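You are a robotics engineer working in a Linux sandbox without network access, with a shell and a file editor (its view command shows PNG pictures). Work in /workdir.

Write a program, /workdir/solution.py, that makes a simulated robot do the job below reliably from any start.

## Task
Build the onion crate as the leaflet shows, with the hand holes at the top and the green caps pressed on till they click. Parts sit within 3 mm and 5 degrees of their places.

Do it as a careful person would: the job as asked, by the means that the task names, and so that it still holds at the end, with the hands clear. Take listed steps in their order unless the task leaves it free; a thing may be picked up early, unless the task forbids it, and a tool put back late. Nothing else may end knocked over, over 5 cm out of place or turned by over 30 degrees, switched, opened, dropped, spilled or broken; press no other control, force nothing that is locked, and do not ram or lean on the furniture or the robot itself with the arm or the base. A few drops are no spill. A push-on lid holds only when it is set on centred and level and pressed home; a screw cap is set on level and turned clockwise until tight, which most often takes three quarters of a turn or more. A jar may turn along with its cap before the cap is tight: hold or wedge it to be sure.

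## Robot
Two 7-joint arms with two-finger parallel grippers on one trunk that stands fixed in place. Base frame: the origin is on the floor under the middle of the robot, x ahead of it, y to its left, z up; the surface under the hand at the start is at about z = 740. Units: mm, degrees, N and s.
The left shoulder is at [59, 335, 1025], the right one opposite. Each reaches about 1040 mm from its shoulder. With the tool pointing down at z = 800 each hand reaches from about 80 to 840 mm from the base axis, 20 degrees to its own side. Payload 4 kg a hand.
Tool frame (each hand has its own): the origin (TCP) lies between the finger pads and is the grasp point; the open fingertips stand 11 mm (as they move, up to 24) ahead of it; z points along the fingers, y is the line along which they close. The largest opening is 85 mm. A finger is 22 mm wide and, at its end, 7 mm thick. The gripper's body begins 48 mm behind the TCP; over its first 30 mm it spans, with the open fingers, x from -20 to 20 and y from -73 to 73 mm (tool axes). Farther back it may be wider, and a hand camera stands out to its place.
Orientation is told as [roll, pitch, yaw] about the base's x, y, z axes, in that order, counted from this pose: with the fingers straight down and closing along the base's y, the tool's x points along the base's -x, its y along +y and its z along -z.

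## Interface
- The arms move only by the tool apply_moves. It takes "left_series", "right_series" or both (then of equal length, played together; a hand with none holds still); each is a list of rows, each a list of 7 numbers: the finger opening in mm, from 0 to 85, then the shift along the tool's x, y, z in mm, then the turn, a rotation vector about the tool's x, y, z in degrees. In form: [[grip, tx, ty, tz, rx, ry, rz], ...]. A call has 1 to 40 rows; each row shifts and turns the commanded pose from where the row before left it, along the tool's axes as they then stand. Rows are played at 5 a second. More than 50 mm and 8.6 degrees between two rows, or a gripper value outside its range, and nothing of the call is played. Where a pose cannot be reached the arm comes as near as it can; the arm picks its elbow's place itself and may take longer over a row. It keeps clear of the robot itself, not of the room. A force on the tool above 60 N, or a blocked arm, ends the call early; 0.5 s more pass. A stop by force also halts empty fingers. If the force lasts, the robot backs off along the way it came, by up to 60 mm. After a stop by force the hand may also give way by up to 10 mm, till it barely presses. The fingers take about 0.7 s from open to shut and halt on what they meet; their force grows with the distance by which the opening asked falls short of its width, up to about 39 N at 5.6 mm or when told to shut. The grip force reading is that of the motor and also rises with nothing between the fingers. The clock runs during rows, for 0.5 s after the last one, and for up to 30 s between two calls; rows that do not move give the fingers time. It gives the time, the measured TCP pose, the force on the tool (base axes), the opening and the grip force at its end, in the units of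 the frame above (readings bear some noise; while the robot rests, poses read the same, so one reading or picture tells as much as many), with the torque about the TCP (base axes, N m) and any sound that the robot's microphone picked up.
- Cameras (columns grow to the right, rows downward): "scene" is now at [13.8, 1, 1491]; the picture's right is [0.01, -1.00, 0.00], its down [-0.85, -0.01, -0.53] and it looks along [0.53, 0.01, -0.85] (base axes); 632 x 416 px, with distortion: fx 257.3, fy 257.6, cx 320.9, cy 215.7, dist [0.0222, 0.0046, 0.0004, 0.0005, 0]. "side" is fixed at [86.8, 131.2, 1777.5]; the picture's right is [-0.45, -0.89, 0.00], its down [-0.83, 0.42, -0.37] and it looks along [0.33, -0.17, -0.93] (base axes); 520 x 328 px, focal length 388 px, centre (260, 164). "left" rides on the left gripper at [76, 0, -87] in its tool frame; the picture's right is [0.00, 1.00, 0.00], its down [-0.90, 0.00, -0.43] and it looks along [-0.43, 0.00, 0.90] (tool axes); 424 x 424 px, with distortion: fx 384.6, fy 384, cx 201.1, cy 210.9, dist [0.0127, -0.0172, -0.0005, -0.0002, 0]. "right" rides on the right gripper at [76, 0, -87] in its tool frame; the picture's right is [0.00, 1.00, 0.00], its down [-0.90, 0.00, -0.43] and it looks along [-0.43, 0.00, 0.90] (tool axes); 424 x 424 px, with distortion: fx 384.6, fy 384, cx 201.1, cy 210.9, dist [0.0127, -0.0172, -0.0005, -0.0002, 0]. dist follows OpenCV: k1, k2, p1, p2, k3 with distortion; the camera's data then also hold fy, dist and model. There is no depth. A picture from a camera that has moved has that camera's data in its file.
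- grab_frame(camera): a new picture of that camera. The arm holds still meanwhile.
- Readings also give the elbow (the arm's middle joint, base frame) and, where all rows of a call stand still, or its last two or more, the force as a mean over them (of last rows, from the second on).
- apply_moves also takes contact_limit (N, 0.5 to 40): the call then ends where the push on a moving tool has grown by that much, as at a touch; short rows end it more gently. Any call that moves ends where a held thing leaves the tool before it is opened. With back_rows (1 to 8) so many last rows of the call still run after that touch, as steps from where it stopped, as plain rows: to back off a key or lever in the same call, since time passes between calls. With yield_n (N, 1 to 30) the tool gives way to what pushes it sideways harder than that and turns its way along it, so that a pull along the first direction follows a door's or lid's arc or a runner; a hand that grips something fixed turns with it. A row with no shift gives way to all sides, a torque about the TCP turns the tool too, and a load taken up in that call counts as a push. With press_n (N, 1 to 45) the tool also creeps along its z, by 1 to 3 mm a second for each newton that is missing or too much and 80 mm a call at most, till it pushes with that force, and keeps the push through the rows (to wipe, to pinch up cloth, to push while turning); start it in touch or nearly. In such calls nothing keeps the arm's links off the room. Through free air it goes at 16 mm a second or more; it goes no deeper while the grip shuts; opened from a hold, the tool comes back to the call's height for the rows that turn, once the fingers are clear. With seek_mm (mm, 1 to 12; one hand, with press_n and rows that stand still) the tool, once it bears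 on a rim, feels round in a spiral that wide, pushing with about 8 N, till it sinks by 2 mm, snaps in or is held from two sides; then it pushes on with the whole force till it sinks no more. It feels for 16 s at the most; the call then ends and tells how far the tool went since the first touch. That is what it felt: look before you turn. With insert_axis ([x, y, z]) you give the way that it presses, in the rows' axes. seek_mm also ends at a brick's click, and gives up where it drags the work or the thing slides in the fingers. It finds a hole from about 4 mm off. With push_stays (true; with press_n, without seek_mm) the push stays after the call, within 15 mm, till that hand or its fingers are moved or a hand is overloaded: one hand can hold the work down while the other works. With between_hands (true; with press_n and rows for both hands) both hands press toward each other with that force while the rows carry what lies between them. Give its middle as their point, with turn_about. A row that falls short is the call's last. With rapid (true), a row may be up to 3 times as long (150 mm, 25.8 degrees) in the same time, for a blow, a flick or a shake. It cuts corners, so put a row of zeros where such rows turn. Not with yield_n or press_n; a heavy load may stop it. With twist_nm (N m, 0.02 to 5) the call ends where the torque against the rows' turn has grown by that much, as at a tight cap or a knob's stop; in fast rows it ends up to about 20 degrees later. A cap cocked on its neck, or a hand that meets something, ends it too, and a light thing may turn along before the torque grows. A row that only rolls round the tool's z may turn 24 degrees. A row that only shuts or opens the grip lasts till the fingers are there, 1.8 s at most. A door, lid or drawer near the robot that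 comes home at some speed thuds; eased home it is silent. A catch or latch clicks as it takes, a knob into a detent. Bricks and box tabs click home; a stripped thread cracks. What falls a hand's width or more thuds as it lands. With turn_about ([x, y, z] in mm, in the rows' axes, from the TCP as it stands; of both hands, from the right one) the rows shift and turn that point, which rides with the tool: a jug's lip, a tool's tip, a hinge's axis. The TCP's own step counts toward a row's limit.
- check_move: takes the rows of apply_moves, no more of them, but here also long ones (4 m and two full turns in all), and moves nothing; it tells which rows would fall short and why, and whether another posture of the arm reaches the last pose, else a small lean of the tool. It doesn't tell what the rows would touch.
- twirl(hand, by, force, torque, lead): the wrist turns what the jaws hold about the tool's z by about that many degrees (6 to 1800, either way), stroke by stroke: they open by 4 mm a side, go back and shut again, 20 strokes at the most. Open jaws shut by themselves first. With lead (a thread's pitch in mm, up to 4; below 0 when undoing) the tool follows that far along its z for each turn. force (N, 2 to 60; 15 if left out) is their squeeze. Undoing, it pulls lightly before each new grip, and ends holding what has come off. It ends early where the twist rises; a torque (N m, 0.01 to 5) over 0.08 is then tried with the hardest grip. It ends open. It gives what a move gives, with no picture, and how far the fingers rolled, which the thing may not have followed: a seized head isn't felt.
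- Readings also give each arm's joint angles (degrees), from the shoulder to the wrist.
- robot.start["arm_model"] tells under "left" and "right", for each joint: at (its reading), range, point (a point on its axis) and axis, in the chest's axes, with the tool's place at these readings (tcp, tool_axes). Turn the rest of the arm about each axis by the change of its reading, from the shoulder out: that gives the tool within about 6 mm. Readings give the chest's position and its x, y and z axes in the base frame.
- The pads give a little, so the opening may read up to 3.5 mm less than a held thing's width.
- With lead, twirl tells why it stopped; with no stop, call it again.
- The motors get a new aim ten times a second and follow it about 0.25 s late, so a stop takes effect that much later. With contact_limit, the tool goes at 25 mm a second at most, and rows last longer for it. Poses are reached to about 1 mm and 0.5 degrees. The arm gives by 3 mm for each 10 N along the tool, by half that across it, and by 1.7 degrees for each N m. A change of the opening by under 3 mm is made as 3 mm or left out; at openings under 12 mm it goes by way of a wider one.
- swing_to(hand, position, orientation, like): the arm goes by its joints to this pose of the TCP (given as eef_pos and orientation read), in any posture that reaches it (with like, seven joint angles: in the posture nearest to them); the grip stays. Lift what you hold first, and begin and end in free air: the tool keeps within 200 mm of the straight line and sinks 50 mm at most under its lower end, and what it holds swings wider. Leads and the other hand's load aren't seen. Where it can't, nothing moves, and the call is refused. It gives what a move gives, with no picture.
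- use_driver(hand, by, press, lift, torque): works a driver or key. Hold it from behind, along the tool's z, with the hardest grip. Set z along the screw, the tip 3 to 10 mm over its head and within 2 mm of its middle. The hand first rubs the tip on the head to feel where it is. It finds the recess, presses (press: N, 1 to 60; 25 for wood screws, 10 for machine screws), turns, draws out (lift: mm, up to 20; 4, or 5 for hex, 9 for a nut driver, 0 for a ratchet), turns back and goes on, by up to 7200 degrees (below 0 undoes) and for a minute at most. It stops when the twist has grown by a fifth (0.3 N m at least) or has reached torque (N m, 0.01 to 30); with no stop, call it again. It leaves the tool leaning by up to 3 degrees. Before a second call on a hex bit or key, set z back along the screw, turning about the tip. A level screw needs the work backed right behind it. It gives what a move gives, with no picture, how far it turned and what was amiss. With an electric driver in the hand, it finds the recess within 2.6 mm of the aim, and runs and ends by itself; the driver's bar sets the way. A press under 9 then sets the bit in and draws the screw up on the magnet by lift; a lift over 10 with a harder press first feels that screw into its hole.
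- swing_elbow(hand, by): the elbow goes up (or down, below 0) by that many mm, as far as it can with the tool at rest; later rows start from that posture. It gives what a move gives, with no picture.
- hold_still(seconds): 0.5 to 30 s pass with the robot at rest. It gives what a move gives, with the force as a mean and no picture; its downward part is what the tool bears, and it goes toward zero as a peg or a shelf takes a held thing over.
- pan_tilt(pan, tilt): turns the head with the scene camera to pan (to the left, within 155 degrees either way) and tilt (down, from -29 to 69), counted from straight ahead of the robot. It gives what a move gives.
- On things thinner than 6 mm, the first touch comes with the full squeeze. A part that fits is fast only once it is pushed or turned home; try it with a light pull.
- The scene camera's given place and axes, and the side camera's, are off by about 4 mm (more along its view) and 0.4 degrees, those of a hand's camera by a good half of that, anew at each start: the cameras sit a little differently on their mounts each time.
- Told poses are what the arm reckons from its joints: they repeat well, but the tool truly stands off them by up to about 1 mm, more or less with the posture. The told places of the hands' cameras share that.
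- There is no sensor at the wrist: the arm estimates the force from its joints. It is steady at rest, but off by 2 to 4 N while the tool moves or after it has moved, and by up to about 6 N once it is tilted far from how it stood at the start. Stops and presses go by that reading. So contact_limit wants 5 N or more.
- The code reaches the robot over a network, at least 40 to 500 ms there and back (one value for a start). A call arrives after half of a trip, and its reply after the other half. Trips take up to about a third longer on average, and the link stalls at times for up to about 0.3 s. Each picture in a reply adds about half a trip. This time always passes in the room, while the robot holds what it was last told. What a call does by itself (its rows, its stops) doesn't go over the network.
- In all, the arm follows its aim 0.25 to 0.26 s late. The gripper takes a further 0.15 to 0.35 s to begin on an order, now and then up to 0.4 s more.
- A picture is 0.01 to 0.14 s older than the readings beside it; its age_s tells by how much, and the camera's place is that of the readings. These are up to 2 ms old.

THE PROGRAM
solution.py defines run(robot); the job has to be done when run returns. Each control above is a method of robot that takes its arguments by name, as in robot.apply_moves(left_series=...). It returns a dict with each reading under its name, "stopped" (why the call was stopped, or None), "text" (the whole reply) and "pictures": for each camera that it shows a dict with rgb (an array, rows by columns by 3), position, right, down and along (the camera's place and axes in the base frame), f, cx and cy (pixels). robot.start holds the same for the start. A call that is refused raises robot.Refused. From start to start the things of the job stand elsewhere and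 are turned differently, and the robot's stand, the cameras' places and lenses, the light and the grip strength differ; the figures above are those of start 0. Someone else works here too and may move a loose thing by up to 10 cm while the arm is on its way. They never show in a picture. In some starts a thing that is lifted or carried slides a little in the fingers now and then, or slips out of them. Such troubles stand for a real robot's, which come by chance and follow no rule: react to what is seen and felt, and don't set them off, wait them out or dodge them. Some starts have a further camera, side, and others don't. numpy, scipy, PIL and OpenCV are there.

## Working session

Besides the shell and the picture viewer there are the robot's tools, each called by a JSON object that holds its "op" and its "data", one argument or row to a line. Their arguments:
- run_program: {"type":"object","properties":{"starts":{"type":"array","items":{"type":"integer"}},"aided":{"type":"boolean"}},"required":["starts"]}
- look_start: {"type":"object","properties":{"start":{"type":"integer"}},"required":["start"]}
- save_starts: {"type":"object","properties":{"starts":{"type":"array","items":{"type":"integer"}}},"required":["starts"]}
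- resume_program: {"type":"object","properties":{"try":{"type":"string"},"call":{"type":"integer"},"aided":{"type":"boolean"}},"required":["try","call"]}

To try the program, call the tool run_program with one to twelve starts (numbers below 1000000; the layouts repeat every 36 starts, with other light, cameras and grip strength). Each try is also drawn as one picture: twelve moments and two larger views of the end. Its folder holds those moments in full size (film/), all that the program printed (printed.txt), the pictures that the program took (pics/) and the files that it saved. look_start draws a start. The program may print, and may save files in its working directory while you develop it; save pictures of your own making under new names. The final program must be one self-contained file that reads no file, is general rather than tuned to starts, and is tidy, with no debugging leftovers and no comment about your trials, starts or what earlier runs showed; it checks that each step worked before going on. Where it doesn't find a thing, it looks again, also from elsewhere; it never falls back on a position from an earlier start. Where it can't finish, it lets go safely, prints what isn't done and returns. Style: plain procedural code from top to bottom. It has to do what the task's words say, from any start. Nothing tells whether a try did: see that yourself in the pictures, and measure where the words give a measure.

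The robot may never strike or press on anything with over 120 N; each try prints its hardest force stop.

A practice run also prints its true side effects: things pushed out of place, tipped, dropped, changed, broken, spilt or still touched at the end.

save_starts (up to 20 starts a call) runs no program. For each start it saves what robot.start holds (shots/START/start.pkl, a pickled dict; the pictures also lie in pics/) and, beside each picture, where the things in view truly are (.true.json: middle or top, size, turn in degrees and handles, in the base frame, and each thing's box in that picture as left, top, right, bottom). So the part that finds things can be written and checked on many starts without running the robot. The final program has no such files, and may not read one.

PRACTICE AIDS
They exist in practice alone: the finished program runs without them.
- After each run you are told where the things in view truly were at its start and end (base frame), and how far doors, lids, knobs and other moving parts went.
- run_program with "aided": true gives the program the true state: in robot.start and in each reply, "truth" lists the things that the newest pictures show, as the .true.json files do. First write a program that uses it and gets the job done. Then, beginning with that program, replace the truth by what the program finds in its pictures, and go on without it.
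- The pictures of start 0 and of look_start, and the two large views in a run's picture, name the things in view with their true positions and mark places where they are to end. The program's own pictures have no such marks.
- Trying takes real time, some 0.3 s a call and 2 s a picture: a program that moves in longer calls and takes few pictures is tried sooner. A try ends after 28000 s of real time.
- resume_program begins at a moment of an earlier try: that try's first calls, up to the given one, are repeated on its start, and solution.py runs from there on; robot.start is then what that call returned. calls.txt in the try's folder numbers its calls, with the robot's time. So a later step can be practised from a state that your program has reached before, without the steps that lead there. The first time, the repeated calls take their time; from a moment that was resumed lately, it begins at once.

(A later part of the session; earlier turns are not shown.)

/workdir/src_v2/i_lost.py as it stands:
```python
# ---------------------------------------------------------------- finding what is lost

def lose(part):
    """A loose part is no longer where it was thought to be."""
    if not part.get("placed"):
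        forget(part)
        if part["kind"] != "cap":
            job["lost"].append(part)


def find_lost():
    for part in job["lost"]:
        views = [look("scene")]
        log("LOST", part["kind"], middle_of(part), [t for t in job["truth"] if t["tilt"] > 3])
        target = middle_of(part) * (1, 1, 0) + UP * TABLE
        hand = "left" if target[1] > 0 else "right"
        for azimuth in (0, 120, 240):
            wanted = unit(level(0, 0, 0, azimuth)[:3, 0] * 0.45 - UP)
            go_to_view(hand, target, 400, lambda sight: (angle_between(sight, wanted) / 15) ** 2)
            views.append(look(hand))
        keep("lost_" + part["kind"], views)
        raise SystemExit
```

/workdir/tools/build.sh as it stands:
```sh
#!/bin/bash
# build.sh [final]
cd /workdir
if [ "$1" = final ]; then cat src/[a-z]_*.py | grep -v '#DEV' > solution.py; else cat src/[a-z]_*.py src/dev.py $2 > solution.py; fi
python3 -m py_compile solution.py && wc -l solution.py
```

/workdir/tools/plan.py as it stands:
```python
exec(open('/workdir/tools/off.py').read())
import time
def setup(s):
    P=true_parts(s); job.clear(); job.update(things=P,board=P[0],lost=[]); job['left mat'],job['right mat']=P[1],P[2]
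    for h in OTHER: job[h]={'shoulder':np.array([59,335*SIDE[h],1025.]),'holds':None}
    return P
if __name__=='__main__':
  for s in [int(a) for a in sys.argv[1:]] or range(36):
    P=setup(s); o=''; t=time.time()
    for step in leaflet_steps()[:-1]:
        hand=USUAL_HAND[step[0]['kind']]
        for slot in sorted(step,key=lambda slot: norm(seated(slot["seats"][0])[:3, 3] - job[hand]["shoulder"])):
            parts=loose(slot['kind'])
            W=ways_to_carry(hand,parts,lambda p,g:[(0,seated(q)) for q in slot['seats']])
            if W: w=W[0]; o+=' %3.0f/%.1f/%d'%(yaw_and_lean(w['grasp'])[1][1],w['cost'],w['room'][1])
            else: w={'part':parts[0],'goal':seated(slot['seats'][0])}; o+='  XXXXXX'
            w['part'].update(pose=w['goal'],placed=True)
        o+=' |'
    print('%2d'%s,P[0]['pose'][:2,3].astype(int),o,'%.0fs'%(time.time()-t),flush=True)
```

```bash
cd /workdir && cat src/i_lost.py; cat /tmp/t.py
```

```text
# ---------------------------------------------------------------- finding what is lost

def unexplained(view):
    """Edge maps of the edges of wood in a picture that belong neither to a known part nor to the leaflet."""
    edges = visible_edges(view, view["parts"])
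    column, row = np.round(edges["pixels"]).astype(int).T
    known = np.zeros(edge_maps(view).shape, np.float32)
    for slant in (-1, 0, 1):
        known[(sector_of(*edges["tangent"].T) + slant) % 8, row, column] = 1
    known = np.array([cv2.dilate(layer, np.ones((5, 5))) for layer in known])
    rays = ray_of(view, np.argwhere(np.isfinite(known[0]))[:, ::-1])
    beside = unhidden(dict(view, hands=[], parts=[job["leaflet"]]), view["pose"][:3, 3] + 2000 * rays)
    wood = cv2.dilate(np.float32(colour_maps(view)["wood"]), np.ones((5, 5)))
    return edge_maps(view) * (1 - known) * wood * beside.reshape(wood.shape)


def line_frames(starts, ends):
    """Frames at the middles of lines, with their x axes along them."""
    poses = np.tile(np.eye(4), (len(starts), 1, 1))
    along = unit(ends - starts)
    across = unit(np.cross(along, (0.31, 0.57, 0.76)))
    poses[:, :3] = np.stack([along, across, np.cross(along, across), (starts + ends) / 2], 2)
    return poses


def strange_lines(views, maps):
    """The straight unexplained edges in space, as their two ends, the clearest first."""
    heights = np.arange(TABLE, TABLE + 160, 2.0)
    steps = np.linspace(-0.5, 0.5, 20)
    lines = []
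    for view, own in zip(views, maps):
        channels = [np.uint8(np.clip(view["image"][..., k] * 255, 0, 255)) for k in (0, 2)]
        segments = np.vstack([cv2.createLineSegmentDetector().detect(channel)[0].reshape(-1, 2, 2) for channel in channels])
        runs = segments[:, 1] - segments[:, 0]
        column, row = np.moveaxis(np.round(segments.mean(1)[:, None] + 0.9 * steps[:, None] * runs[:, None]).astype(int), 2, 0)
        strength = own[sector_of(*runs.T)[:, None], row.clip(0, own.shape[1] - 1), column.clip(0, own.shape[2] - 1)].mean(1)
        for a, b in segments[np.argsort(-norm(runs, axis=1) * (strength - 0.15))[:14]]:
            starts, ends = np.array([at_height(view, pixel, heights[:, None]) for pixel in (a, b)])
            starts, ends = np.repeat(starts, len(heights), 0), np.tile(ends, (len(heights), 1))
            poses = line_frames(starts, ends)
            poses[:, :3, 0] = ends - starts
            score = sum(support(other, layers, poses, np.outer(steps, X), np.tile(X, (20, 1)), np.full(20, 0.05))
                        for other, layers in zip(views, maps))
            best = score.argmax()
            lines.append((score[best] ** 2 * norm(b - a), starts[best], ends[best]))
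    distinct = []
    for _, start, end in sorted(lines, key=lambda line: -line[0]):
        if all(norm(np.cross([start - a, end - a], unit(b - a)), axis=1).max() > 3 for a, b in distinct):
            distinct.append((start, end))
    return distinct[:10]


def poses_along(views, maps, kind, start, end):
    """For each long edge of a part laid along a line, its best pose, as (score, pose)."""
    form = SHAPES[kind]
    points, directions, _ = (column[::len(column) // 90 + 1] for column in form["edges"])
    line = line_frames(start[None], end[None])[0]
    for a, b in form["long edges"] + [edge[::-1] for edge in form["long edges"]]:
        own = inv(line_frames(a[None], b[None])[0])
        play = abs(norm(b - a) - norm(end - start)) / 2 + 4
        width = norm(apply(own, form["outline"])[:, 1:], axis=1).max()
        grid = np.array([(slide, 0, 0, turn, 0, 0) for slide in np.arange(-play, play + 2, 4.0)
                         for turn in np.arange(0, 360, 230 / width)])
        poses = line @ frames(grid) @ own
        poses = poses[(poses[:, 2] @ np.c_[form["outline"], np.ones(8)].T).min(1) > TABLE - 8]
        if len(poses):
            score = sum(support(view, layers, poses, points, directions, np.ones(len(points))) for view, layers in zip(views, maps))
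            yield score.max(), poses[score.argmax()]


def evidence(views, maps, part):
    """By how much more of a part's edges the pictures show than they lack, counting no known edge."""
    total = 0
    for view, layers in zip(views, maps):
        edges = visible_edges(view, [part])
        offset, sure = match_edges(view, edges, 2.5)
        hit = (np.abs(offset) < np.where(edges["weight"] > 0, 1, 2.5)) & (sure > 0.1)
        total += (edges["weight"] + edges["size"]) / 2 @ np.where(hit, np.minimum(at_edges(layers, edges) / 0.2, 1), -1.2)
    return total


def find_stray(views, kind, expected):
    """The pose of a part of this kind that the pictures show and that isn't known yet; or None.
    The expected poses are tried first, then those that fit the unexplained lines."""
    maps = [widened(unexplained(view), 3.5) for view in views]
    guesses = [guess for line in strange_lines(views, maps) for guess in poses_along(views, maps, kind, *line)]
    solid = [thing for thing in views[0]["parts"] if thing["kind"] in WOODEN]
    form, tried, results = SHAPES[kind], [], []
    for pose in expected + [pose for _, pose in sorted(guesses, key=lambda guess: -guess[0])]:
        if len(tried) < 30 + len(expected) and all(norm(apply(pose - other, form["outline"]), axis=1).max() > 4 for other in tried):
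            tried.append(pose)
            part = new_part(kind, pose)
            seen = [dict(view, parts=view["parts"] + [part]) for view in views]
            fit(seen, [body([part], pose @ frame(form["middle"]), (4, 4, 4, 4, 4, 4))], reaches=(4, 3, 2.5))
            if apply(part["pose"], form["wire"])[:, 2].min() > TABLE - 3 and not is_inside(part, solid, 2.9):
                rests_level = np.abs(part["pose"][2, :3]).max() > np.cos(np.radians(6))
                results.append((evidence(seen, maps, part) * (1.15 if rests_level else 1), part, seen))
    for score, part, _ in sorted(results, key=lambda result: -result[0])[:3]:  #DEV
        log("   stray", kind, score, part["found"], int(part["shown"]), middle_of(part), part["pose"][:3, 0], part["pose"][:3, 2])  #DEV
    score, part, seen = max(results, key=lambda result: result[0], default=(0, None, None))
    if score < 50:
        return None
    tell_which_way_round(seen, part, 0)
    if kind in ("slat", "rail") and part["pose"][2, 2] < 0:
        return part["pose"] @ frame(2 * form["middle"], (180, 0, 0))
    return part["pose"]


def take_stock(views):
    """Place the known parts anew in these pictures; loose ones that should show and don't are lost."""
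    parts = [thing for kind in WOODEN for thing in loose(kind)]
    fit(views, [crate_body()] + [resting(part, 2.0, 1.0) for part in parts])
    log("stock", share_found(crate_parts()), [(part["kind"][0], round(part["found"], 2), int(part["shown"])) for part in parts])  #DEV
    for part in parts:
        if part["shown"] > 150 and part["found"] < 0.5:
            lose(part)


def likely_places():
    """Places round which to search: the crate, the mats, and the table in front of them and behind."""
    middles = [middle_of(job[name]) for name in ("board", "right mat", "left mat")]
    return middles + [middle + X * ahead for ahead in (-170, 150) for middle in middles]


def find_lost(slots):
    """Search for the lost parts, round where each was last seen and then all over the table.
    They may also have dropped into one of these slots."""
    places = [middle_of(part) for part in job["lost"]] + likely_places()
    for attempt in range(12):
        if not job["lost"] or not places:
            return
        place = np.r_[places.pop(0)[:2], TABLE + 30]
        views = views_round(place, 400, 28)
        if len(views) < 2:
            continue
        take_stock(views)
        keep("lost_" + job["lost"][0]["kind"], views)  #DEV
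        for part in job["lost"]:
            seats = [seated(slot["seats"][0]) for slot in slots if slot["kind"] == part["kind"]]
            pose = find_stray(views, part["kind"], seats + [part["home"]])
            if pose is not None:
                part["pose"] = pose
                if norm((middle_of(part) - place)[:2]) > 90:
                    places.insert(0, middle_of(part))
                else:
                    part["stray"] = True
                    job["things"].append(part)
                    log("FOUND", part["kind"], middle_of(part), "on board", step_of(inv(job["board"]["pose"]) @ pose), truth_near(part["kind"], middle_of(part)))  #DEV
        job["lost"] = [part for part in job["lost"] if not is_among(part, job["things"])]


def search_for_caps():
    """Look for caps with the scene camera, and then with the hands where that can't see."""
    for hand in OTHER:
        park(hand)
    note_caps(look("scene"))
    for place in likely_places():
        for view in views_round(place, 400, 20) if not loose("cap") else ():
            note_caps(view)


__name__='x'
exec(open('/workdir/tools/plan.py').read())
j,steps=pickle.load(open(sorted(glob.glob('/workdir/runs/023_start8/s*.pkl'))[-1],'rb')); job.update(j)
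cap=loose('cap')[0]; B=job['board']['pose']; rng=np.random.default_rng(0)
def test(m,ax):
    cap['pose']=cap_pose(np.array(m),np.array(ax)); t=time.time()
    for tilts in ((0, 12, 24), (106,), (90, 135, 180)):
        for hand in ("right", "left"):
            W=ways_to_carry(hand, [cap], cap_goals(tilts))
            if W: return '%s %s %.1f %s %.0fs'%(tilts,hand,W[0]['cost'],W[0]['room'],time.time()-t)
    return 'NONE %.0fs'%(time.time()-t)
print(apply(inv(B),(474,-61,752)), test((474,-61.2,752.2),(0.98,-0.07,-0.18)))
for k in range(14):
    tilt=rng.choice([0,62,82,101,129,180]); ax=(level(0,0,0,rng.uniform(0,360))@frame(turn=(0,tilt,0)))[:3,2]
    p=(rng.uniform(-120,60),-rng.uniform(94,104),-6) if k%2 else (-rng.uniform(134,144),rng.uniform(-70,70),-6)
    print(np.round(p),tilt,test(apply(B,p),ax),flush=True)
```

```bash
cd /workdir && sed -i "s/^cap=loose('cap')\[0\];/cap=new_part('cap',np.eye(4)); job['things'].append(cap);/" /tmp/t.py && tools/build.sh dev && timeout 400 python3 /tmp/t.py
```

```text
2334 solution.py
[-76.04 -95.79  -6.  ] NONE 65s
[-134.  -68.   -6.] 180 (106,) right 4.3 (1.8, 6) 9s
[  44. -100.   -6.] 101 (0, 12, 24) right 5.7 (1.3, 0) 3s
[-143.   44.   -6.] 180 (106,) right 4.2 (2.8, 6) 7s
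[ 34. -94.  -6.] 129 NONE 35s
[-143.    6.   -6.] 129 (90, 135, 180) right 6.0 (2.5, 8) 32s
[-44. -94.  -6.] 129 (90, 135, 180) right 2.2 (1.5, 6) 26s
[-140.   16.   -6.] 0 (90, 135, 180) right 5.4 (1.3, 6) 29s
[  59. -104.   -6.] 0 (106,) right 7.3 (1.3, 0) 17s
[-141.  -16.   -6.] 82 (0, 12, 24) right 6.9 (2.1, 6) 4s
[ 10. -99.  -6.] 129 (106,) right 8.0 (2.9, 8) 7s
[-143.   61.   -6.] 82 (0, 12, 24) right 3.8 (2.4, 4) 3s
[-17. -97.  -6.] 62 (106,) right 3.9 (1.9, 6) 17s
[-138.   55.   -6.] 129 NONE 39s
[ -8. -95.  -6.] 101 (106,) right 4.8 (1.6, 8) 16s
```

{"op": "run_program", "data": {
  "starts": [76,77,81,82,84,87,89,90,91,95,75,79]
}}

```text
start 76: the program ran to its end; ended at 970 s after 637 calls; force stops 0; side effects: none; picture: runs/024_start76/film.png
truly, at the start (base frame, mm): bottom board middle [524.0, 17.0, 749.0], turned -93.0 degrees; slat middle [310.0, 320.0, 765.0], turned -90.0 degrees; slat middle [348.0, 320.0, 765.0], turned -90.0 degrees; slat middle [386.0, 320.0, 765.0], turned -90.0 degrees; slat middle [424.0, 320.0, 765.0], turned -90.0 degrees; slat middle [462.0, 320.0, 765.0], turned -90.0 degrees; slat middle [500.0, 320.0, 765.0], turned -90.0 degrees; top rail middle [532.0, 320.0, 761.0], turned -90.0 degrees; top rail middle [580.0, 320.0, 761.0], turned -90.0 degrees; corner post middle [408.0, -178.0, 820.0], turned -89.0 degrees; corner post middle [410.0, -242.0, 820.0], turned -89.0 degrees; corner post middle [411.0, -306.0, 820.0], turned -89.0 degrees; corner post middle [413.0, -370.0, 820.0], turned -89.0 degrees; end board middle [490.0, -273.0, 799.0], turned -89.0 degrees; end board middle [555.0, -271.0, 799.0], turned -89.0 degrees; ball cap middle [294.0, -198.0, 759.0], turned -172.0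 degrees
truly, at the end (base frame, mm): bottom board middle [524.0, 17.0, 749.0], turned -93.0 degrees; slat middle [459.0, 20.0, 843.0], turned 87.0 degrees; slat middle [589.0, 13.0, 809.0], turned 87.0 degrees; slat middle [459.0, 20.0, 809.0], turned -93.0 degrees; slat middle [589.0, 13.0, 775.0], turned 87.0 degrees; slat middle [459.0, 20.0, 775.0], turned 87.0 degrees; slat middle [589.0, 13.0, 843.0], turned 87.0 degrees; top rail middle [589.0, 13.0, 866.0], turned 87.0 degrees; top rail middle [458.0, 20.0, 866.0], turned -93.0 degrees; corner post middle [594.0, 118.0, 812.0], turned 177.0 degrees; corner post middle [464.0, 125.0, 812.0], turned -93.0 degrees; corner post middle [583.0, -92.0, 812.0], turned 87.0 degrees; corner post middle [453.0, -84.0, 812.0], turned -5.0 degrees; end board middle [530.0, 122.0, 809.0], turned 177.0 degrees; end board middle [518.0, -88.0, 809.0], turned -3.0 degrees; ball cap middle [594.0, 118.0, 883.0], turned -23.0 degrees
The crate is built.

start 77: the program ran to its end; ended at 941 s after 633 calls; force stops 0; side effects: none; picture: runs/024_start77/film.png
truly, at the start (base frame, mm): bottom board middle [524.0, 79.0, 749.0], turned -84.0 degrees; slat middle [311.0, 373.0, 765.0], turned -89.0 degrees; slat middle [349.0, 373.0, 765.0], turned -89.0 degrees; slat middle [387.0, 374.0, 765.0], turned -89.0 degrees; slat middle [425.0, 374.0, 765.0], turned -89.0 degrees; slat middle [463.0, 375.0, 765.0], turned -89.0 degrees; slat middle [501.0, 375.0, 765.0], turned -89.0 degrees; top rail middle [533.0, 375.0, 761.0], turned -89.0 degrees; top rail middle [581.0, 376.0, 761.0], turned -89.0 degrees; corner post middle [407.0, -121.0, 820.0], turned -93.0 degrees; corner post middle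 [404.0, -184.0, 820.0], turned -93.0 degrees; corner post middle [401.0, -248.0, 820.0], turned -93.0 degrees; corner post middle [397.0, -312.0, 820.0], turned -93.0 degrees; end board middle [482.0, -220.0, 799.0], turned -93.0 degrees; end board middle [547.0, -224.0, 799.0], turned -93.0 degrees; ball cap middle [285.0, -123.0, 759.0], turned 141.0 degrees
truly, at the end (base frame, mm): bottom board middle [524.0, 79.0, 749.0], turned -84.0 degrees; slat middle [589.0, 85.0, 843.0], turned 96.0 degrees; slat middle [589.0, 85.0, 809.0], turned -84.0 degrees; slat middle [460.0, 72.0, 809.0], turned -84.0 degrees; slat middle [589.0, 85.0, 775.0], turned 96.0 degrees; slat middle [460.0, 72.0, 775.0], turned -84.0 degrees; slat middle [460.0, 72.0, 843.0], turned -84.0 degrees; top rail middle [589.0, 85.0, 866.0], turned 96.0 degrees; top rail middle [460.0, 72.0, 866.0], turned -84.0 degrees; corner post middle [600.0, -19.0, 812.0], turned 96.0 degrees; corner post middle [578.0, 190.0, 812.0], turned -173.0 degrees; corner post middle [448.0, 176.0, 812.0], turned -83.0 degrees; corner post middle [471.0, -32.0, 812.0], turned 5.0 degrees; end board middle [513.0, 183.0, 809.0], turned 6.0 degrees; end board middle [536.0, -26.0, 809.0], turned 6.0 degrees; ball cap middle [578.0, 190.0, 883.0], turned -1.0 degrees
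The crate is built.

start 81: the program ran to its end; ended at 1385 s after 857 calls; force stops 0; side effects: none; picture: runs/024_start81/film.png
truly, at the start (base frame, mm): bottom board middle [503.0, 133.0, 749.0], turned -85.0 degrees; slat middle [310.0, 420.0, 765.0], turned -90.0 degrees; slat middle [348.0, 420.0, 765.0], turned -90.0 degrees; slat middle [386.0, 420.0, 765.0], turned -90.0 degrees; slat middle [424.0, 420.0, 765.0], turned -90.0 degrees; slat middle [462.0, 420.0, 765.0], turned -90.0 degrees; slat middle [500.0, 420.0, 765.0], turned -90.0 degrees; top rail middle [532.0, 420.0, 761.0], turned -90.0 degrees; top rail middle [580.0, 420.0, 761.0], turned -90.0 degrees; corner post middle [410.0, -64.0, 820.0], turned -90.0 degrees; corner post middle [410.0, -128.0, 820.0], turned -90.0 degrees; corner post middle [410.0, -192.0, 820.0], turned -90.0 degrees; corner post middle [410.0, -256.0, 820.0], turned -90.0 degrees; end board middle [490.0, -160.0, 799.0], turned -90.0 degrees; end board middle [555.0, -160.0, 799.0], turned -90.0 degrees; ball cap middle [291.0, -49.0, 759.0], turned 80.0 degrees
truly, at the end (base frame, mm): bottom board middle [503.0, 133.0, 749.0], turned -85.0 degrees; slat middle [568.0, 139.0, 843.0], turned -86.0 degrees; slat middle [569.0, 139.0, 809.0], turned 94.0 degrees; slat middle [439.0, 129.0, 809.0], turned -86.0 degrees; slat middle [569.0, 138.0, 775.0], turned 95.0 degrees; slat middle [439.0, 129.0, 775.0], turned -86.0 degrees; slat middle [439.0, 129.0, 843.0], turned -86.0 degrees; top rail middle [568.0, 139.0, 866.0], turned 95.0 degrees; top rail middle [439.0, 129.0, 866.0], turned -85.0 degrees; corner post middle [577.0, 34.0, 812.0], turned 94.0 degrees; corner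 post middle [447.0, 24.0, 812.0], turned 4.0 degrees; corner post middle [560.0, 243.0, 812.0], turned -176.0 degrees; corner post middle [431.0, 233.0, 812.0], turned -85.0 degrees; end board middle [512.0, 29.0, 809.0], turned 5.0 degrees; end board middle [496.0, 238.0, 809.0], turned 5.0 degrees; ball cap middle [560.0, 243.0, 883.0], turned -131.0 degrees
Setback: the cap slipped from the fingers
Setback: the cap slipped from the fingers
The crate is built.

start 82: the program ran to its end; ended at 1117 s after 708 calls; force stops 0; side effects: none; picture: runs/024_start82/film.png
truly, at the start (base frame, mm): bottom board middle [677.0, -16.0, 749.0], turned -84.0 degrees; slat middle [460.0, 270.0, 765.0], turned -90.0 degrees; slat middle [498.0, 270.0, 765.0], turned -90.0 degrees; slat middle [536.0, 270.0, 765.0], turned -90.0 degrees; slat middle [574.0, 270.0, 765.0], turned -90.0 degrees; slat middle [612.0, 270.0, 765.0], turned -90.0 degrees; slat middle [650.0, 270.0, 765.0], turned -90.0 degrees; top rail middle [682.0, 270.0, 761.0], turned -90.0 degrees; top rail middle [730.0, 270.0, 761.0], turned -90.0 degrees; corner post middle [555.0, -218.0, 820.0], turned -92.0 degrees; corner post middle [553.0, -282.0, 820.0], turned -92.0 degrees; corner post middle [550.0, -345.0, 820.0], turned -92.0 degrees; corner post middle [547.0, -409.0, 820.0], turned -92.0 degrees; end board middle [631.0, -317.0, 799.0], turned -92.0 degrees; end board middle [696.0, -319.0, 799.0], turned -92.0 degrees; ball cap middle [511.0, -174.0, 759.0], turned 37.0 degrees
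truly, at the end (base frame, mm): bottom board middle [593.0, -21.0, 749.0], turned -98.0 degrees; slat middle [529.0, -12.0, 843.0], turned 82.0 degrees; slat middle [529.0, -12.0, 809.0], turned 82.0 degrees; slat middle [658.0, -30.0, 809.0], turned -98.0 degrees; slat middle [658.0, -30.0, 775.0], turned 82.0 degrees; slat middle [529.0, -12.0, 775.0], turned 82.0 degrees; slat middle [658.0, -30.0, 843.0], turned -98.0 degrees; top rail middle [530.0, -12.0, 866.0], turned 82.0 degrees; top rail middle [658.0, -31.0, 866.0], turned -98.0 degrees; corner post middle [543.0, 92.0, 812.0], turned -98.0 degrees; corner post middle [515.0, -116.0, 812.0], turned -8.0 degrees; corner post middle [644.0, -134.0, 812.0], turned 82.0 degrees; corner post middle [672.0, 74.0, 812.0], turned 171.0 degrees; end board middle [580.0, -125.0, 809.0], turned -8.0 degrees; end board middle [608.0, 83.0, 809.0], turned 172.0 degrees; ball cap middle [672.0, 74.0, 883.0], turned -68.0 degrees
The crate is built.

start 84: the program ran to its end; ended at 961 s after 599 calls; force stops 0; side effects: none; picture: runs/024_start84/film.png
truly, at the start (base frame, mm): bottom board middle [481.0, 67.0, 749.0], turned -4.0 degrees; slat middle [310.0, 370.0, 765.0], turned -90.0 degrees; slat middle [348.0, 370.0, 765.0], turned -90.0 degrees; slat middle [386.0, 370.0, 765.0], turned -90.0 degrees; slat middle [424.0, 370.0, 765.0], turned -90.0 degrees; slat middle [462.0, 370.0, 765.0], turned -90.0 degrees; slat middle [500.0, 370.0, 765.0], turned -90.0 degrees; top rail middle [532.0, 370.0, 761.0], turned -90.0 degrees; top rail middle [580.0, 370.0, 761.0], turned -90.0 degrees; corner post middle [410.0, -114.0, 820.0], turned -90.0 degrees; corner post middle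 [410.0, -178.0, 820.0], turned -90.0 degrees; corner post middle [410.0, -242.0, 820.0], turned -90.0 degrees; corner post middle [410.0, -306.0, 820.0], turned -90.0 degrees; end board middle [490.0, -210.0, 799.0], turned -90.0 degrees; end board middle [555.0, -210.0, 799.0], turned -90.0 degrees; ball cap middle [336.0, -93.0, 759.0], turned 135.0 degrees
truly, at the end (base frame, mm): bottom board middle [481.0, 67.0, 749.0], turned -4.0 degrees; slat middle [478.0, 1.0, 843.0], turned 177.0 degrees; slat middle [478.0, 2.0, 809.0], turned 176.0 degrees; slat middle [485.0, 132.0, 809.0], turned -3.0 degrees; slat middle [478.0, 1.0, 775.0], turned 176.0 degrees; slat middle [486.0, 132.0, 775.0], turned -4.0 degrees; slat middle [485.0, 132.0, 843.0], turned -3.0 degrees; top rail middle [477.0, 2.0, 866.0], turned 176.0 degrees; top rail middle [485.0, 131.0, 866.0], turned -4.0 degrees; corner post middle [373.0, 8.0, 812.0], turned -5.0 degrees; corner post middle [590.0, 125.0, 812.0], turned 177.0 degrees; corner post middle [381.0, 138.0, 812.0], turned -93.0 degrees; corner post middle [582.0, -5.0, 812.0], turned 86.0 degrees; end board middle [377.0, 73.0, 809.0], turned 87.0 degrees; end board middle [586.0, 61.0, 809.0], turned 87.0 degrees; ball cap middle [590.0, 125.0, 883.0], turned 20.0 degrees
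The crate is built.

start 87: the program ran to its end; ended at 1445 s after 809 calls; force stops 0; side effects: none; picture: runs/024_start87/film.png
truly, at the start (base frame, mm): bottom board middle [535.0, -20.0, 749.0], turned -90.0 degrees; slat middle [360.0, 270.0, 765.0], turned -90.0 degrees; slat middle [398.0, 270.0, 765.0], turned -90.0 degrees; slat middle [436.0, 270.0, 765.0], turned -90.0 degrees; slat middle [474.0, 270.0, 765.0], turned -90.0 degrees; slat middle [512.0, 270.0, 765.0], turned -90.0 degrees; slat middle [550.0, 270.0, 765.0], turned -90.0 degrees; top rail middle [582.0, 270.0, 761.0], turned -90.0 degrees; top rail middle [630.0, 270.0, 761.0], turned -90.0 degrees; corner post middle [460.0, -209.0, 820.0], turned -89.0 degrees; corner post middle [461.0, -273.0, 820.0], turned -89.0 degrees; corner post middle [463.0, -337.0, 820.0], turned -89.0 degrees; corner post middle [465.0, -401.0, 820.0], turned -89.0 degrees; end board middle [542.0, -303.0, 799.0], turned -89.0 degrees; end board middle [607.0, -301.0, 799.0], turned -89.0 degrees; ball cap middle [506.0, -253.0, 759.0], turned 11.0 degrees
truly, at the end (base frame, mm): bottom board middle [535.0, -20.0, 749.0], turned -90.0 degrees; slat middle [470.0, -20.0, 843.0], turned 90.0 degrees; slat middle [600.0, -20.0, 809.0], turned 90.0 degrees; slat middle [470.0, -20.0, 809.0], turned -90.0 degrees; slat middle [600.0, -20.0, 775.0], turned 90.0 degrees; slat middle [470.0, -20.0, 775.0], turned 90.0 degrees; slat middle [600.0, -20.0, 843.0], turned -90.0 degrees; top rail middle [470.0, -20.0, 866.0], turned -90.0 degrees; top rail middle [600.0, -21.0, 866.0], turned -90.0 degrees; corner post middle [470.0, -125.0, 812.0], turned -2.0 degrees; corner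 post middle [600.0, -125.0, 812.0], turned 89.0 degrees; corner post middle [470.0, 85.0, 812.0], turned -89.0 degrees; corner post middle [600.0, 85.0, 812.0], turned 180.0 degrees; end board middle [536.0, 85.0, 809.0], turned 180.0 degrees; end board middle [536.0, -125.0, 809.0], turned 0.0 degrees; ball cap middle [470.0, 85.0, 883.0], turned -23.0 degrees
Setback: the slat slipped from the fingers
Setback: the slat slipped from the fingers
Setback: the cap slipped from the fingers
The crate is built.

start 89: the program ran to its end; ended at 968 s after 644 calls; force stops 0; side effects: none; picture: runs/024_start89/film.png
truly, at the start (base frame, mm): bottom board middle [493.0, 133.0, 749.0], turned -86.0 degrees; slat middle [310.0, 420.0, 765.0], turned -90.0 degrees; slat middle [348.0, 420.0, 765.0], turned -90.0 degrees; slat middle [386.0, 420.0, 765.0], turned -90.0 degrees; slat middle [424.0, 420.0, 765.0], turned -90.0 degrees; slat middle [462.0, 420.0, 765.0], turned -90.0 degrees; slat middle [500.0, 420.0, 765.0], turned -90.0 degrees; top rail middle [532.0, 420.0, 761.0], turned -90.0 degrees; top rail middle [580.0, 420.0, 761.0], turned -90.0 degrees; corner post middle [410.0, -64.0, 820.0], turned -90.0 degrees; corner post middle [410.0, -128.0, 820.0], turned -90.0 degrees; corner post middle [410.0, -192.0, 820.0], turned -90.0 degrees; corner post middle [410.0, -256.0, 820.0], turned -90.0 degrees; end board middle [490.0, -160.0, 799.0], turned -90.0 degrees; end board middle [555.0, -160.0, 799.0], turned -90.0 degrees; ball cap middle [481.0, -35.0, 759.0], turned -112.0 degrees
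truly, at the end (base frame, mm): bottom board middle [493.0, 133.0, 749.0], turned -86.0 degrees; slat middle [558.0, 136.0, 843.0], turned -86.0 degrees; slat middle [559.0, 137.0, 809.0], turned 94.0 degrees; slat middle [429.0, 129.0, 809.0], turned -86.0 degrees; slat middle [559.0, 137.0, 775.0], turned 94.0 degrees; slat middle [429.0, 129.0, 775.0], turned -86.0 degrees; slat middle [429.0, 129.0, 843.0], turned -86.0 degrees; top rail middle [558.0, 136.0, 866.0], turned 94.0 degrees; top rail middle [429.0, 128.0, 866.0], turned -86.0 degrees; corner post middle [565.0, 32.0, 812.0], turned 94.0 degrees; corner post middle [551.0, 242.0, 812.0], turned -176.0 degrees; corner post middle [422.0, 233.0, 812.0], turned -86.0 degrees; corner post middle [436.0, 24.0, 812.0], turned 4.0 degrees; end board middle [487.0, 238.0, 809.0], turned -176.0 degrees; end board middle [501.0, 28.0, 809.0], turned 4.0 degrees; ball cap middle [551.0, 242.0, 883.0], turned -137.0 degrees
The crate is built.

start 90: the program ran to its end; ended at 1384 s after 684 calls; force stops 0; side effects: none; picture: runs/024_start90/film.png
truly, at the start (base frame, mm): bottom board middle [549.0, 35.0, 749.0], turned -86.0 degrees; slat middle [360.0, 320.0, 765.0], turned -90.0 degrees; slat middle [398.0, 320.0, 765.0], turned -90.0 degrees; slat middle [436.0, 320.0, 765.0], turned -90.0 degrees; slat middle [474.0, 320.0, 765.0], turned -90.0 degrees; slat middle [512.0, 320.0, 765.0], turned -90.0 degrees; slat middle [550.0, 320.0, 765.0], turned -90.0 degrees; top rail middle [582.0, 320.0, 761.0], turned -90.0 degrees; top rail middle [630.0, 320.0, 761.0], turned -90.0 degrees; corner post middle [460.0, -164.0, 820.0], turned -90.0 degrees; corner post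 middle [460.0, -228.0, 820.0], turned -90.0 degrees; corner post middle [460.0, -292.0, 820.0], turned -90.0 degrees; corner post middle [460.0, -356.0, 820.0], turned -90.0 degrees; end board middle [540.0, -260.0, 799.0], turned -90.0 degrees; end board middle [605.0, -260.0, 799.0], turned -90.0 degrees; ball cap middle [507.0, -201.0, 759.0], turned 56.0 degrees
truly, at the end (base frame, mm): bottom board middle [548.0, 35.0, 749.0], turned -86.0 degrees; slat middle [484.0, 30.0, 843.0], turned 94.0 degrees; slat middle [484.0, 30.0, 809.0], turned 94.0 degrees; slat middle [614.0, 40.0, 809.0], turned 94.0 degrees; slat middle [614.0, 39.0, 775.0], turned 94.0 degrees; slat middle [484.0, 30.0, 775.0], turned -86.0 degrees; slat middle [614.0, 40.0, 843.0], turned 94.0 degrees; top rail middle [484.0, 30.0, 866.0], turned -86.0 degrees; top rail middle [613.0, 39.0, 866.0], turned 94.0 degrees; corner post middle [621.0, -65.0, 812.0], turned 94.0 degrees; corner post middle [491.0, -74.0, 812.0], turned 4.0 degrees; corner post middle [606.0, 144.0, 812.0], turned -176.0 degrees; corner post middle [476.0, 135.0, 812.0], turned -85.0 degrees; end board middle [541.0, 140.0, 809.0], turned 5.0 degrees; end board middle [556.0, -70.0, 809.0], turned 4.0 degrees; ball cap middle [606.0, 144.0, 883.0], turned -21.0 degrees
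Setback: the cap is not where it was
The crate is built.

start 91: the program ran to its end; ended at 1092 s after 611 calls; force stops 0; side effects: none; picture: runs/024_start91/film.png
truly, at the start (base frame, mm): bottom board middle [469.0, -17.0, 749.0], turned -94.0 degrees; slat middle [260.0, 270.0, 765.0], turned -90.0 degrees; slat middle [298.0, 270.0, 765.0], turned -90.0 degrees; slat middle [336.0, 270.0, 765.0], turned -90.0 degrees; slat middle [374.0, 270.0, 765.0], turned -90.0 degrees; slat middle [412.0, 270.0, 765.0], turned -90.0 degrees; slat middle [450.0, 270.0, 765.0], turned -90.0 degrees; top rail middle [482.0, 270.0, 761.0], turned -90.0 degrees; top rail middle [530.0, 270.0, 761.0], turned -90.0 degrees; corner post middle [360.0, -214.0, 820.0], turned -90.0 degrees; corner post middle [360.0, -278.0, 820.0], turned -90.0 degrees; corner post middle [360.0, -342.0, 820.0], turned -90.0 degrees; corner post middle [360.0, -406.0, 820.0], turned -90.0 degrees; end board middle [440.0, -310.0, 799.0], turned -90.0 degrees; end board middle [505.0, -310.0, 799.0], turned -90.0 degrees; ball cap middle [232.0, -225.0, 759.0], turned 87.0 degrees
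truly, at the end (base frame, mm): bottom board middle [469.0, -18.0, 749.0], turned -94.0 degrees; slat middle [404.0, -13.0, 843.0], turned -94.0 degrees; slat middle [534.0, -22.0, 809.0], turned 86.0 degrees; slat middle [404.0, -14.0, 809.0], turned -94.0 degrees; slat middle [534.0, -23.0, 775.0], turned 86.0 degrees; slat middle [404.0, -13.0, 775.0], turned 86.0 degrees; slat middle [534.0, -22.0, 843.0], turned 86.0 degrees; top rail middle [534.0, -22.0, 866.0], turned 86.0 degrees; top rail middle [404.0, -13.0, 866.0], turned -94.0 degrees; corner post middle [541.0, 83.0, 812.0], turned 176.0 degrees; corner post middle [411.0, 92.0, 812.0], turned -94.0 degrees; corner post middle [527.0, -127.0, 812.0], turned 86.0 degrees; corner post middle [397.0, -118.0, 812.0], turned -5.0 degrees; end board middle [463.0, -123.0, 809.0], turned -4.0 degrees; end board middle [476.0, 87.0, 809.0], turned 176.0 degrees; ball cap middle [541.0, 83.0, 884.0], turned 1.0 degrees
The crate is built.

start 95: the program ran to its end; ended at 1108 s after 660 calls; force stops 0; side effects: none; picture: runs/024_start95/film.png
truly, at the start (base frame, mm): bottom board middle [498.0, -70.0, 749.0], turned -84.0 degrees; slat middle [310.0, 220.0, 765.0], turned -90.0 degrees; slat middle [348.0, 220.0, 765.0], turned -90.0 degrees; slat middle [386.0, 220.0, 765.0], turned -90.0 degrees; slat middle [424.0, 220.0, 765.0], turned -90.0 degrees; slat middle [462.0, 220.0, 765.0], turned -90.0 degrees; slat middle [500.0, 220.0, 765.0], turned -90.0 degrees; top rail middle [532.0, 220.0, 761.0], turned -90.0 degrees; top rail middle [580.0, 220.0, 761.0], turned -90.0 degrees; corner post middle [411.0, -262.0, 820.0], turned -90.0 degrees; corner post middle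 [412.0, -326.0, 820.0], turned -90.0 degrees; corner post middle [412.0, -390.0, 820.0], turned -90.0 degrees; corner post middle [412.0, -454.0, 820.0], turned -90.0 degrees; end board middle [492.0, -358.0, 799.0], turned -90.0 degrees; end board middle [557.0, -357.0, 799.0], turned -90.0 degrees; ball cap middle [456.0, -282.0, 759.0], turned 38.0 degrees
truly, at the end (base frame, mm): bottom board middle [498.0, -70.0, 749.0], turned -84.0 degrees; slat middle [434.0, -77.0, 843.0], turned -84.0 degrees; slat middle [563.0, -64.0, 809.0], turned 96.0 degrees; slat middle [434.0, -77.0, 809.0], turned -84.0 degrees; slat middle [563.0, -64.0, 775.0], turned 96.0 degrees; slat middle [434.0, -77.0, 775.0], turned 96.0 degrees; slat middle [563.0, -64.0, 843.0], turned -85.0 degrees; top rail middle [563.0, -64.0, 866.0], turned -85.0 degrees; top rail middle [434.0, -77.0, 866.0], turned -84.0 degrees; corner post middle [423.0, 27.0, 812.0], turned -83.0 degrees; corner post middle [574.0, -169.0, 812.0], turned 96.0 degrees; corner post middle [444.0, -181.0, 812.0], turned 5.0 degrees; corner post middle [553.0, 41.0, 812.0], turned -175.0 degrees; end board middle [509.0, -175.0, 809.0], turned 6.0 degrees; end board middle [489.0, 34.0, 809.0], turned 6.0 degrees; ball cap middle [553.0, 41.0, 883.0], turned -48.0 degrees
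The crate is built.

start 75: the program ran to its end; ended at 1222 s after 743 calls; force stops 0; side effects: none; picture: runs/024_start75/film.png
truly, at the start (base frame, mm): bottom board middle [545.0, 76.0, 749.0], turned -88.0 degrees; slat middle [363.0, 392.0, 765.0], turned -94.0 degrees; slat middle [401.0, 389.0, 765.0], turned -94.0 degrees; slat middle [439.0, 386.0, 765.0], turned -94.0 degrees; slat middle [477.0, 383.0, 765.0], turned -94.0 degrees; slat middle [515.0, 380.0, 765.0], turned -94.0 degrees; slat middle [553.0, 377.0, 765.0], turned -94.0 degrees; top rail middle [585.0, 375.0, 761.0], turned -94.0 degrees; top rail middle [633.0, 371.0, 761.0], turned -94.0 degrees; corner post middle [465.0, -115.0, 820.0], turned -92.0 degrees; corner post middle [463.0, -179.0, 820.0], turned -92.0 degrees; corner post middle [460.0, -243.0, 820.0], turned -92.0 degrees; corner post middle [458.0, -307.0, 820.0], turned -92.0 degrees; end board middle [542.0, -214.0, 799.0], turned -92.0 degrees; end board middle [606.0, -216.0, 799.0], turned -92.0 degrees; ball cap middle [389.0, -16.0, 752.0], turned 36.0 degrees
truly, at the end (base frame, mm): bottom board middle [545.0, 76.0, 749.0], turned -88.0 degrees; slat middle [480.0, 74.0, 843.0], turned 92.0 degrees; slat middle [610.0, 79.0, 809.0], turned 92.0 degrees; slat middle [610.0, 79.0, 775.0], turned 92.0 degrees; slat middle [480.0, 74.0, 809.0], turned 92.0 degrees; slat middle [480.0, 74.0, 775.0], turned -88.0 degrees; slat middle [610.0, 79.0, 843.0], turned 92.0 degrees; top rail middle [610.0, 78.0, 866.0], turned 92.0 degrees; top rail middle [479.0, 73.0, 866.0], turned -88.0 degrees; corner post middle [606.0, 184.0, 812.0], turned -178.0 degrees; corner post middle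 [476.0, 179.0, 812.0], turned -88.0 degrees; corner post middle [484.0, -31.0, 812.0], turned 2.0 degrees; corner post middle [614.0, -26.0, 812.0], turned 92.0 degrees; end board middle [542.0, 181.0, 809.0], turned -178.0 degrees; end board middle [548.0, -29.0, 809.0], turned 2.0 degrees; ball cap middle [606.0, 184.0, 883.0], turned -24.0 degrees
Setback: the cap cannot be put in as it sits in the fingers
The crate is built.

start 79: the program ran to its end; ended at 1583 s after 820 calls; force stops 0; side effects: none; picture: runs/024_start79/film.png
truly, at the start (base frame, mm): bottom board middle [532.0, -19.0, 749.0], turned -84.0 degrees; slat middle [361.0, 274.0, 765.0], turned -88.0 degrees; slat middle [399.0, 276.0, 765.0], turned -88.0 degrees; slat middle [437.0, 277.0, 765.0], turned -88.0 degrees; slat middle [475.0, 279.0, 765.0], turned -88.0 degrees; slat middle [513.0, 280.0, 765.0], turned -88.0 degrees; slat middle [551.0, 282.0, 765.0], turned -88.0 degrees; top rail middle [583.0, 283.0, 761.0], turned -88.0 degrees; top rail middle [631.0, 285.0, 761.0], turned -88.0 degrees; corner post middle [460.0, -214.0, 820.0], turned -90.0 degrees; corner post middle [460.0, -278.0, 820.0], turned -90.0 degrees; corner post middle [460.0, -342.0, 820.0], turned -90.0 degrees; corner post middle [460.0, -406.0, 820.0], turned -90.0 degrees; end board middle [540.0, -310.0, 799.0], turned -90.0 degrees; end board middle [605.0, -310.0, 799.0], turned -90.0 degrees; ball cap middle [403.0, -206.0, 759.0], turned -37.0 degrees
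truly, at the end (base frame, mm): bottom board middle [532.0, -19.0, 749.0], turned -85.0 degrees; slat middle [467.0, -24.0, 843.0], turned -85.0 degrees; slat middle [597.0, -13.0, 809.0], turned 95.0 degrees; slat middle [467.0, -24.0, 809.0], turned -85.0 degrees; slat middle [597.0, -12.0, 775.0], turned 95.0 degrees; slat middle [467.0, -25.0, 775.0], turned 95.0 degrees; slat middle [596.0, -12.0, 843.0], turned -85.0 degrees; top rail middle [467.0, -25.0, 866.0], turned -85.0 degrees; top rail middle [597.0, -13.0, 866.0], turned -84.0 degrees; corner post middle [477.0, -130.0, 812.0], turned 5.0 degrees; corner post middle [586.0, 92.0, 812.0], turned -175.0 degrees; corner post middle [606.0, -117.0, 812.0], turned 95.0 degrees; corner post middle [457.0, 80.0, 812.0], turned -85.0 degrees; end board middle [542.0, -124.0, 809.0], turned 6.0 degrees; end board middle [522.0, 86.0, 809.0], turned 6.0 degrees; ball cap middle [586.0, 92.0, 883.0], turned -130.0 degrees
Setback: the rail slipped from the fingers
The crate is built.
```

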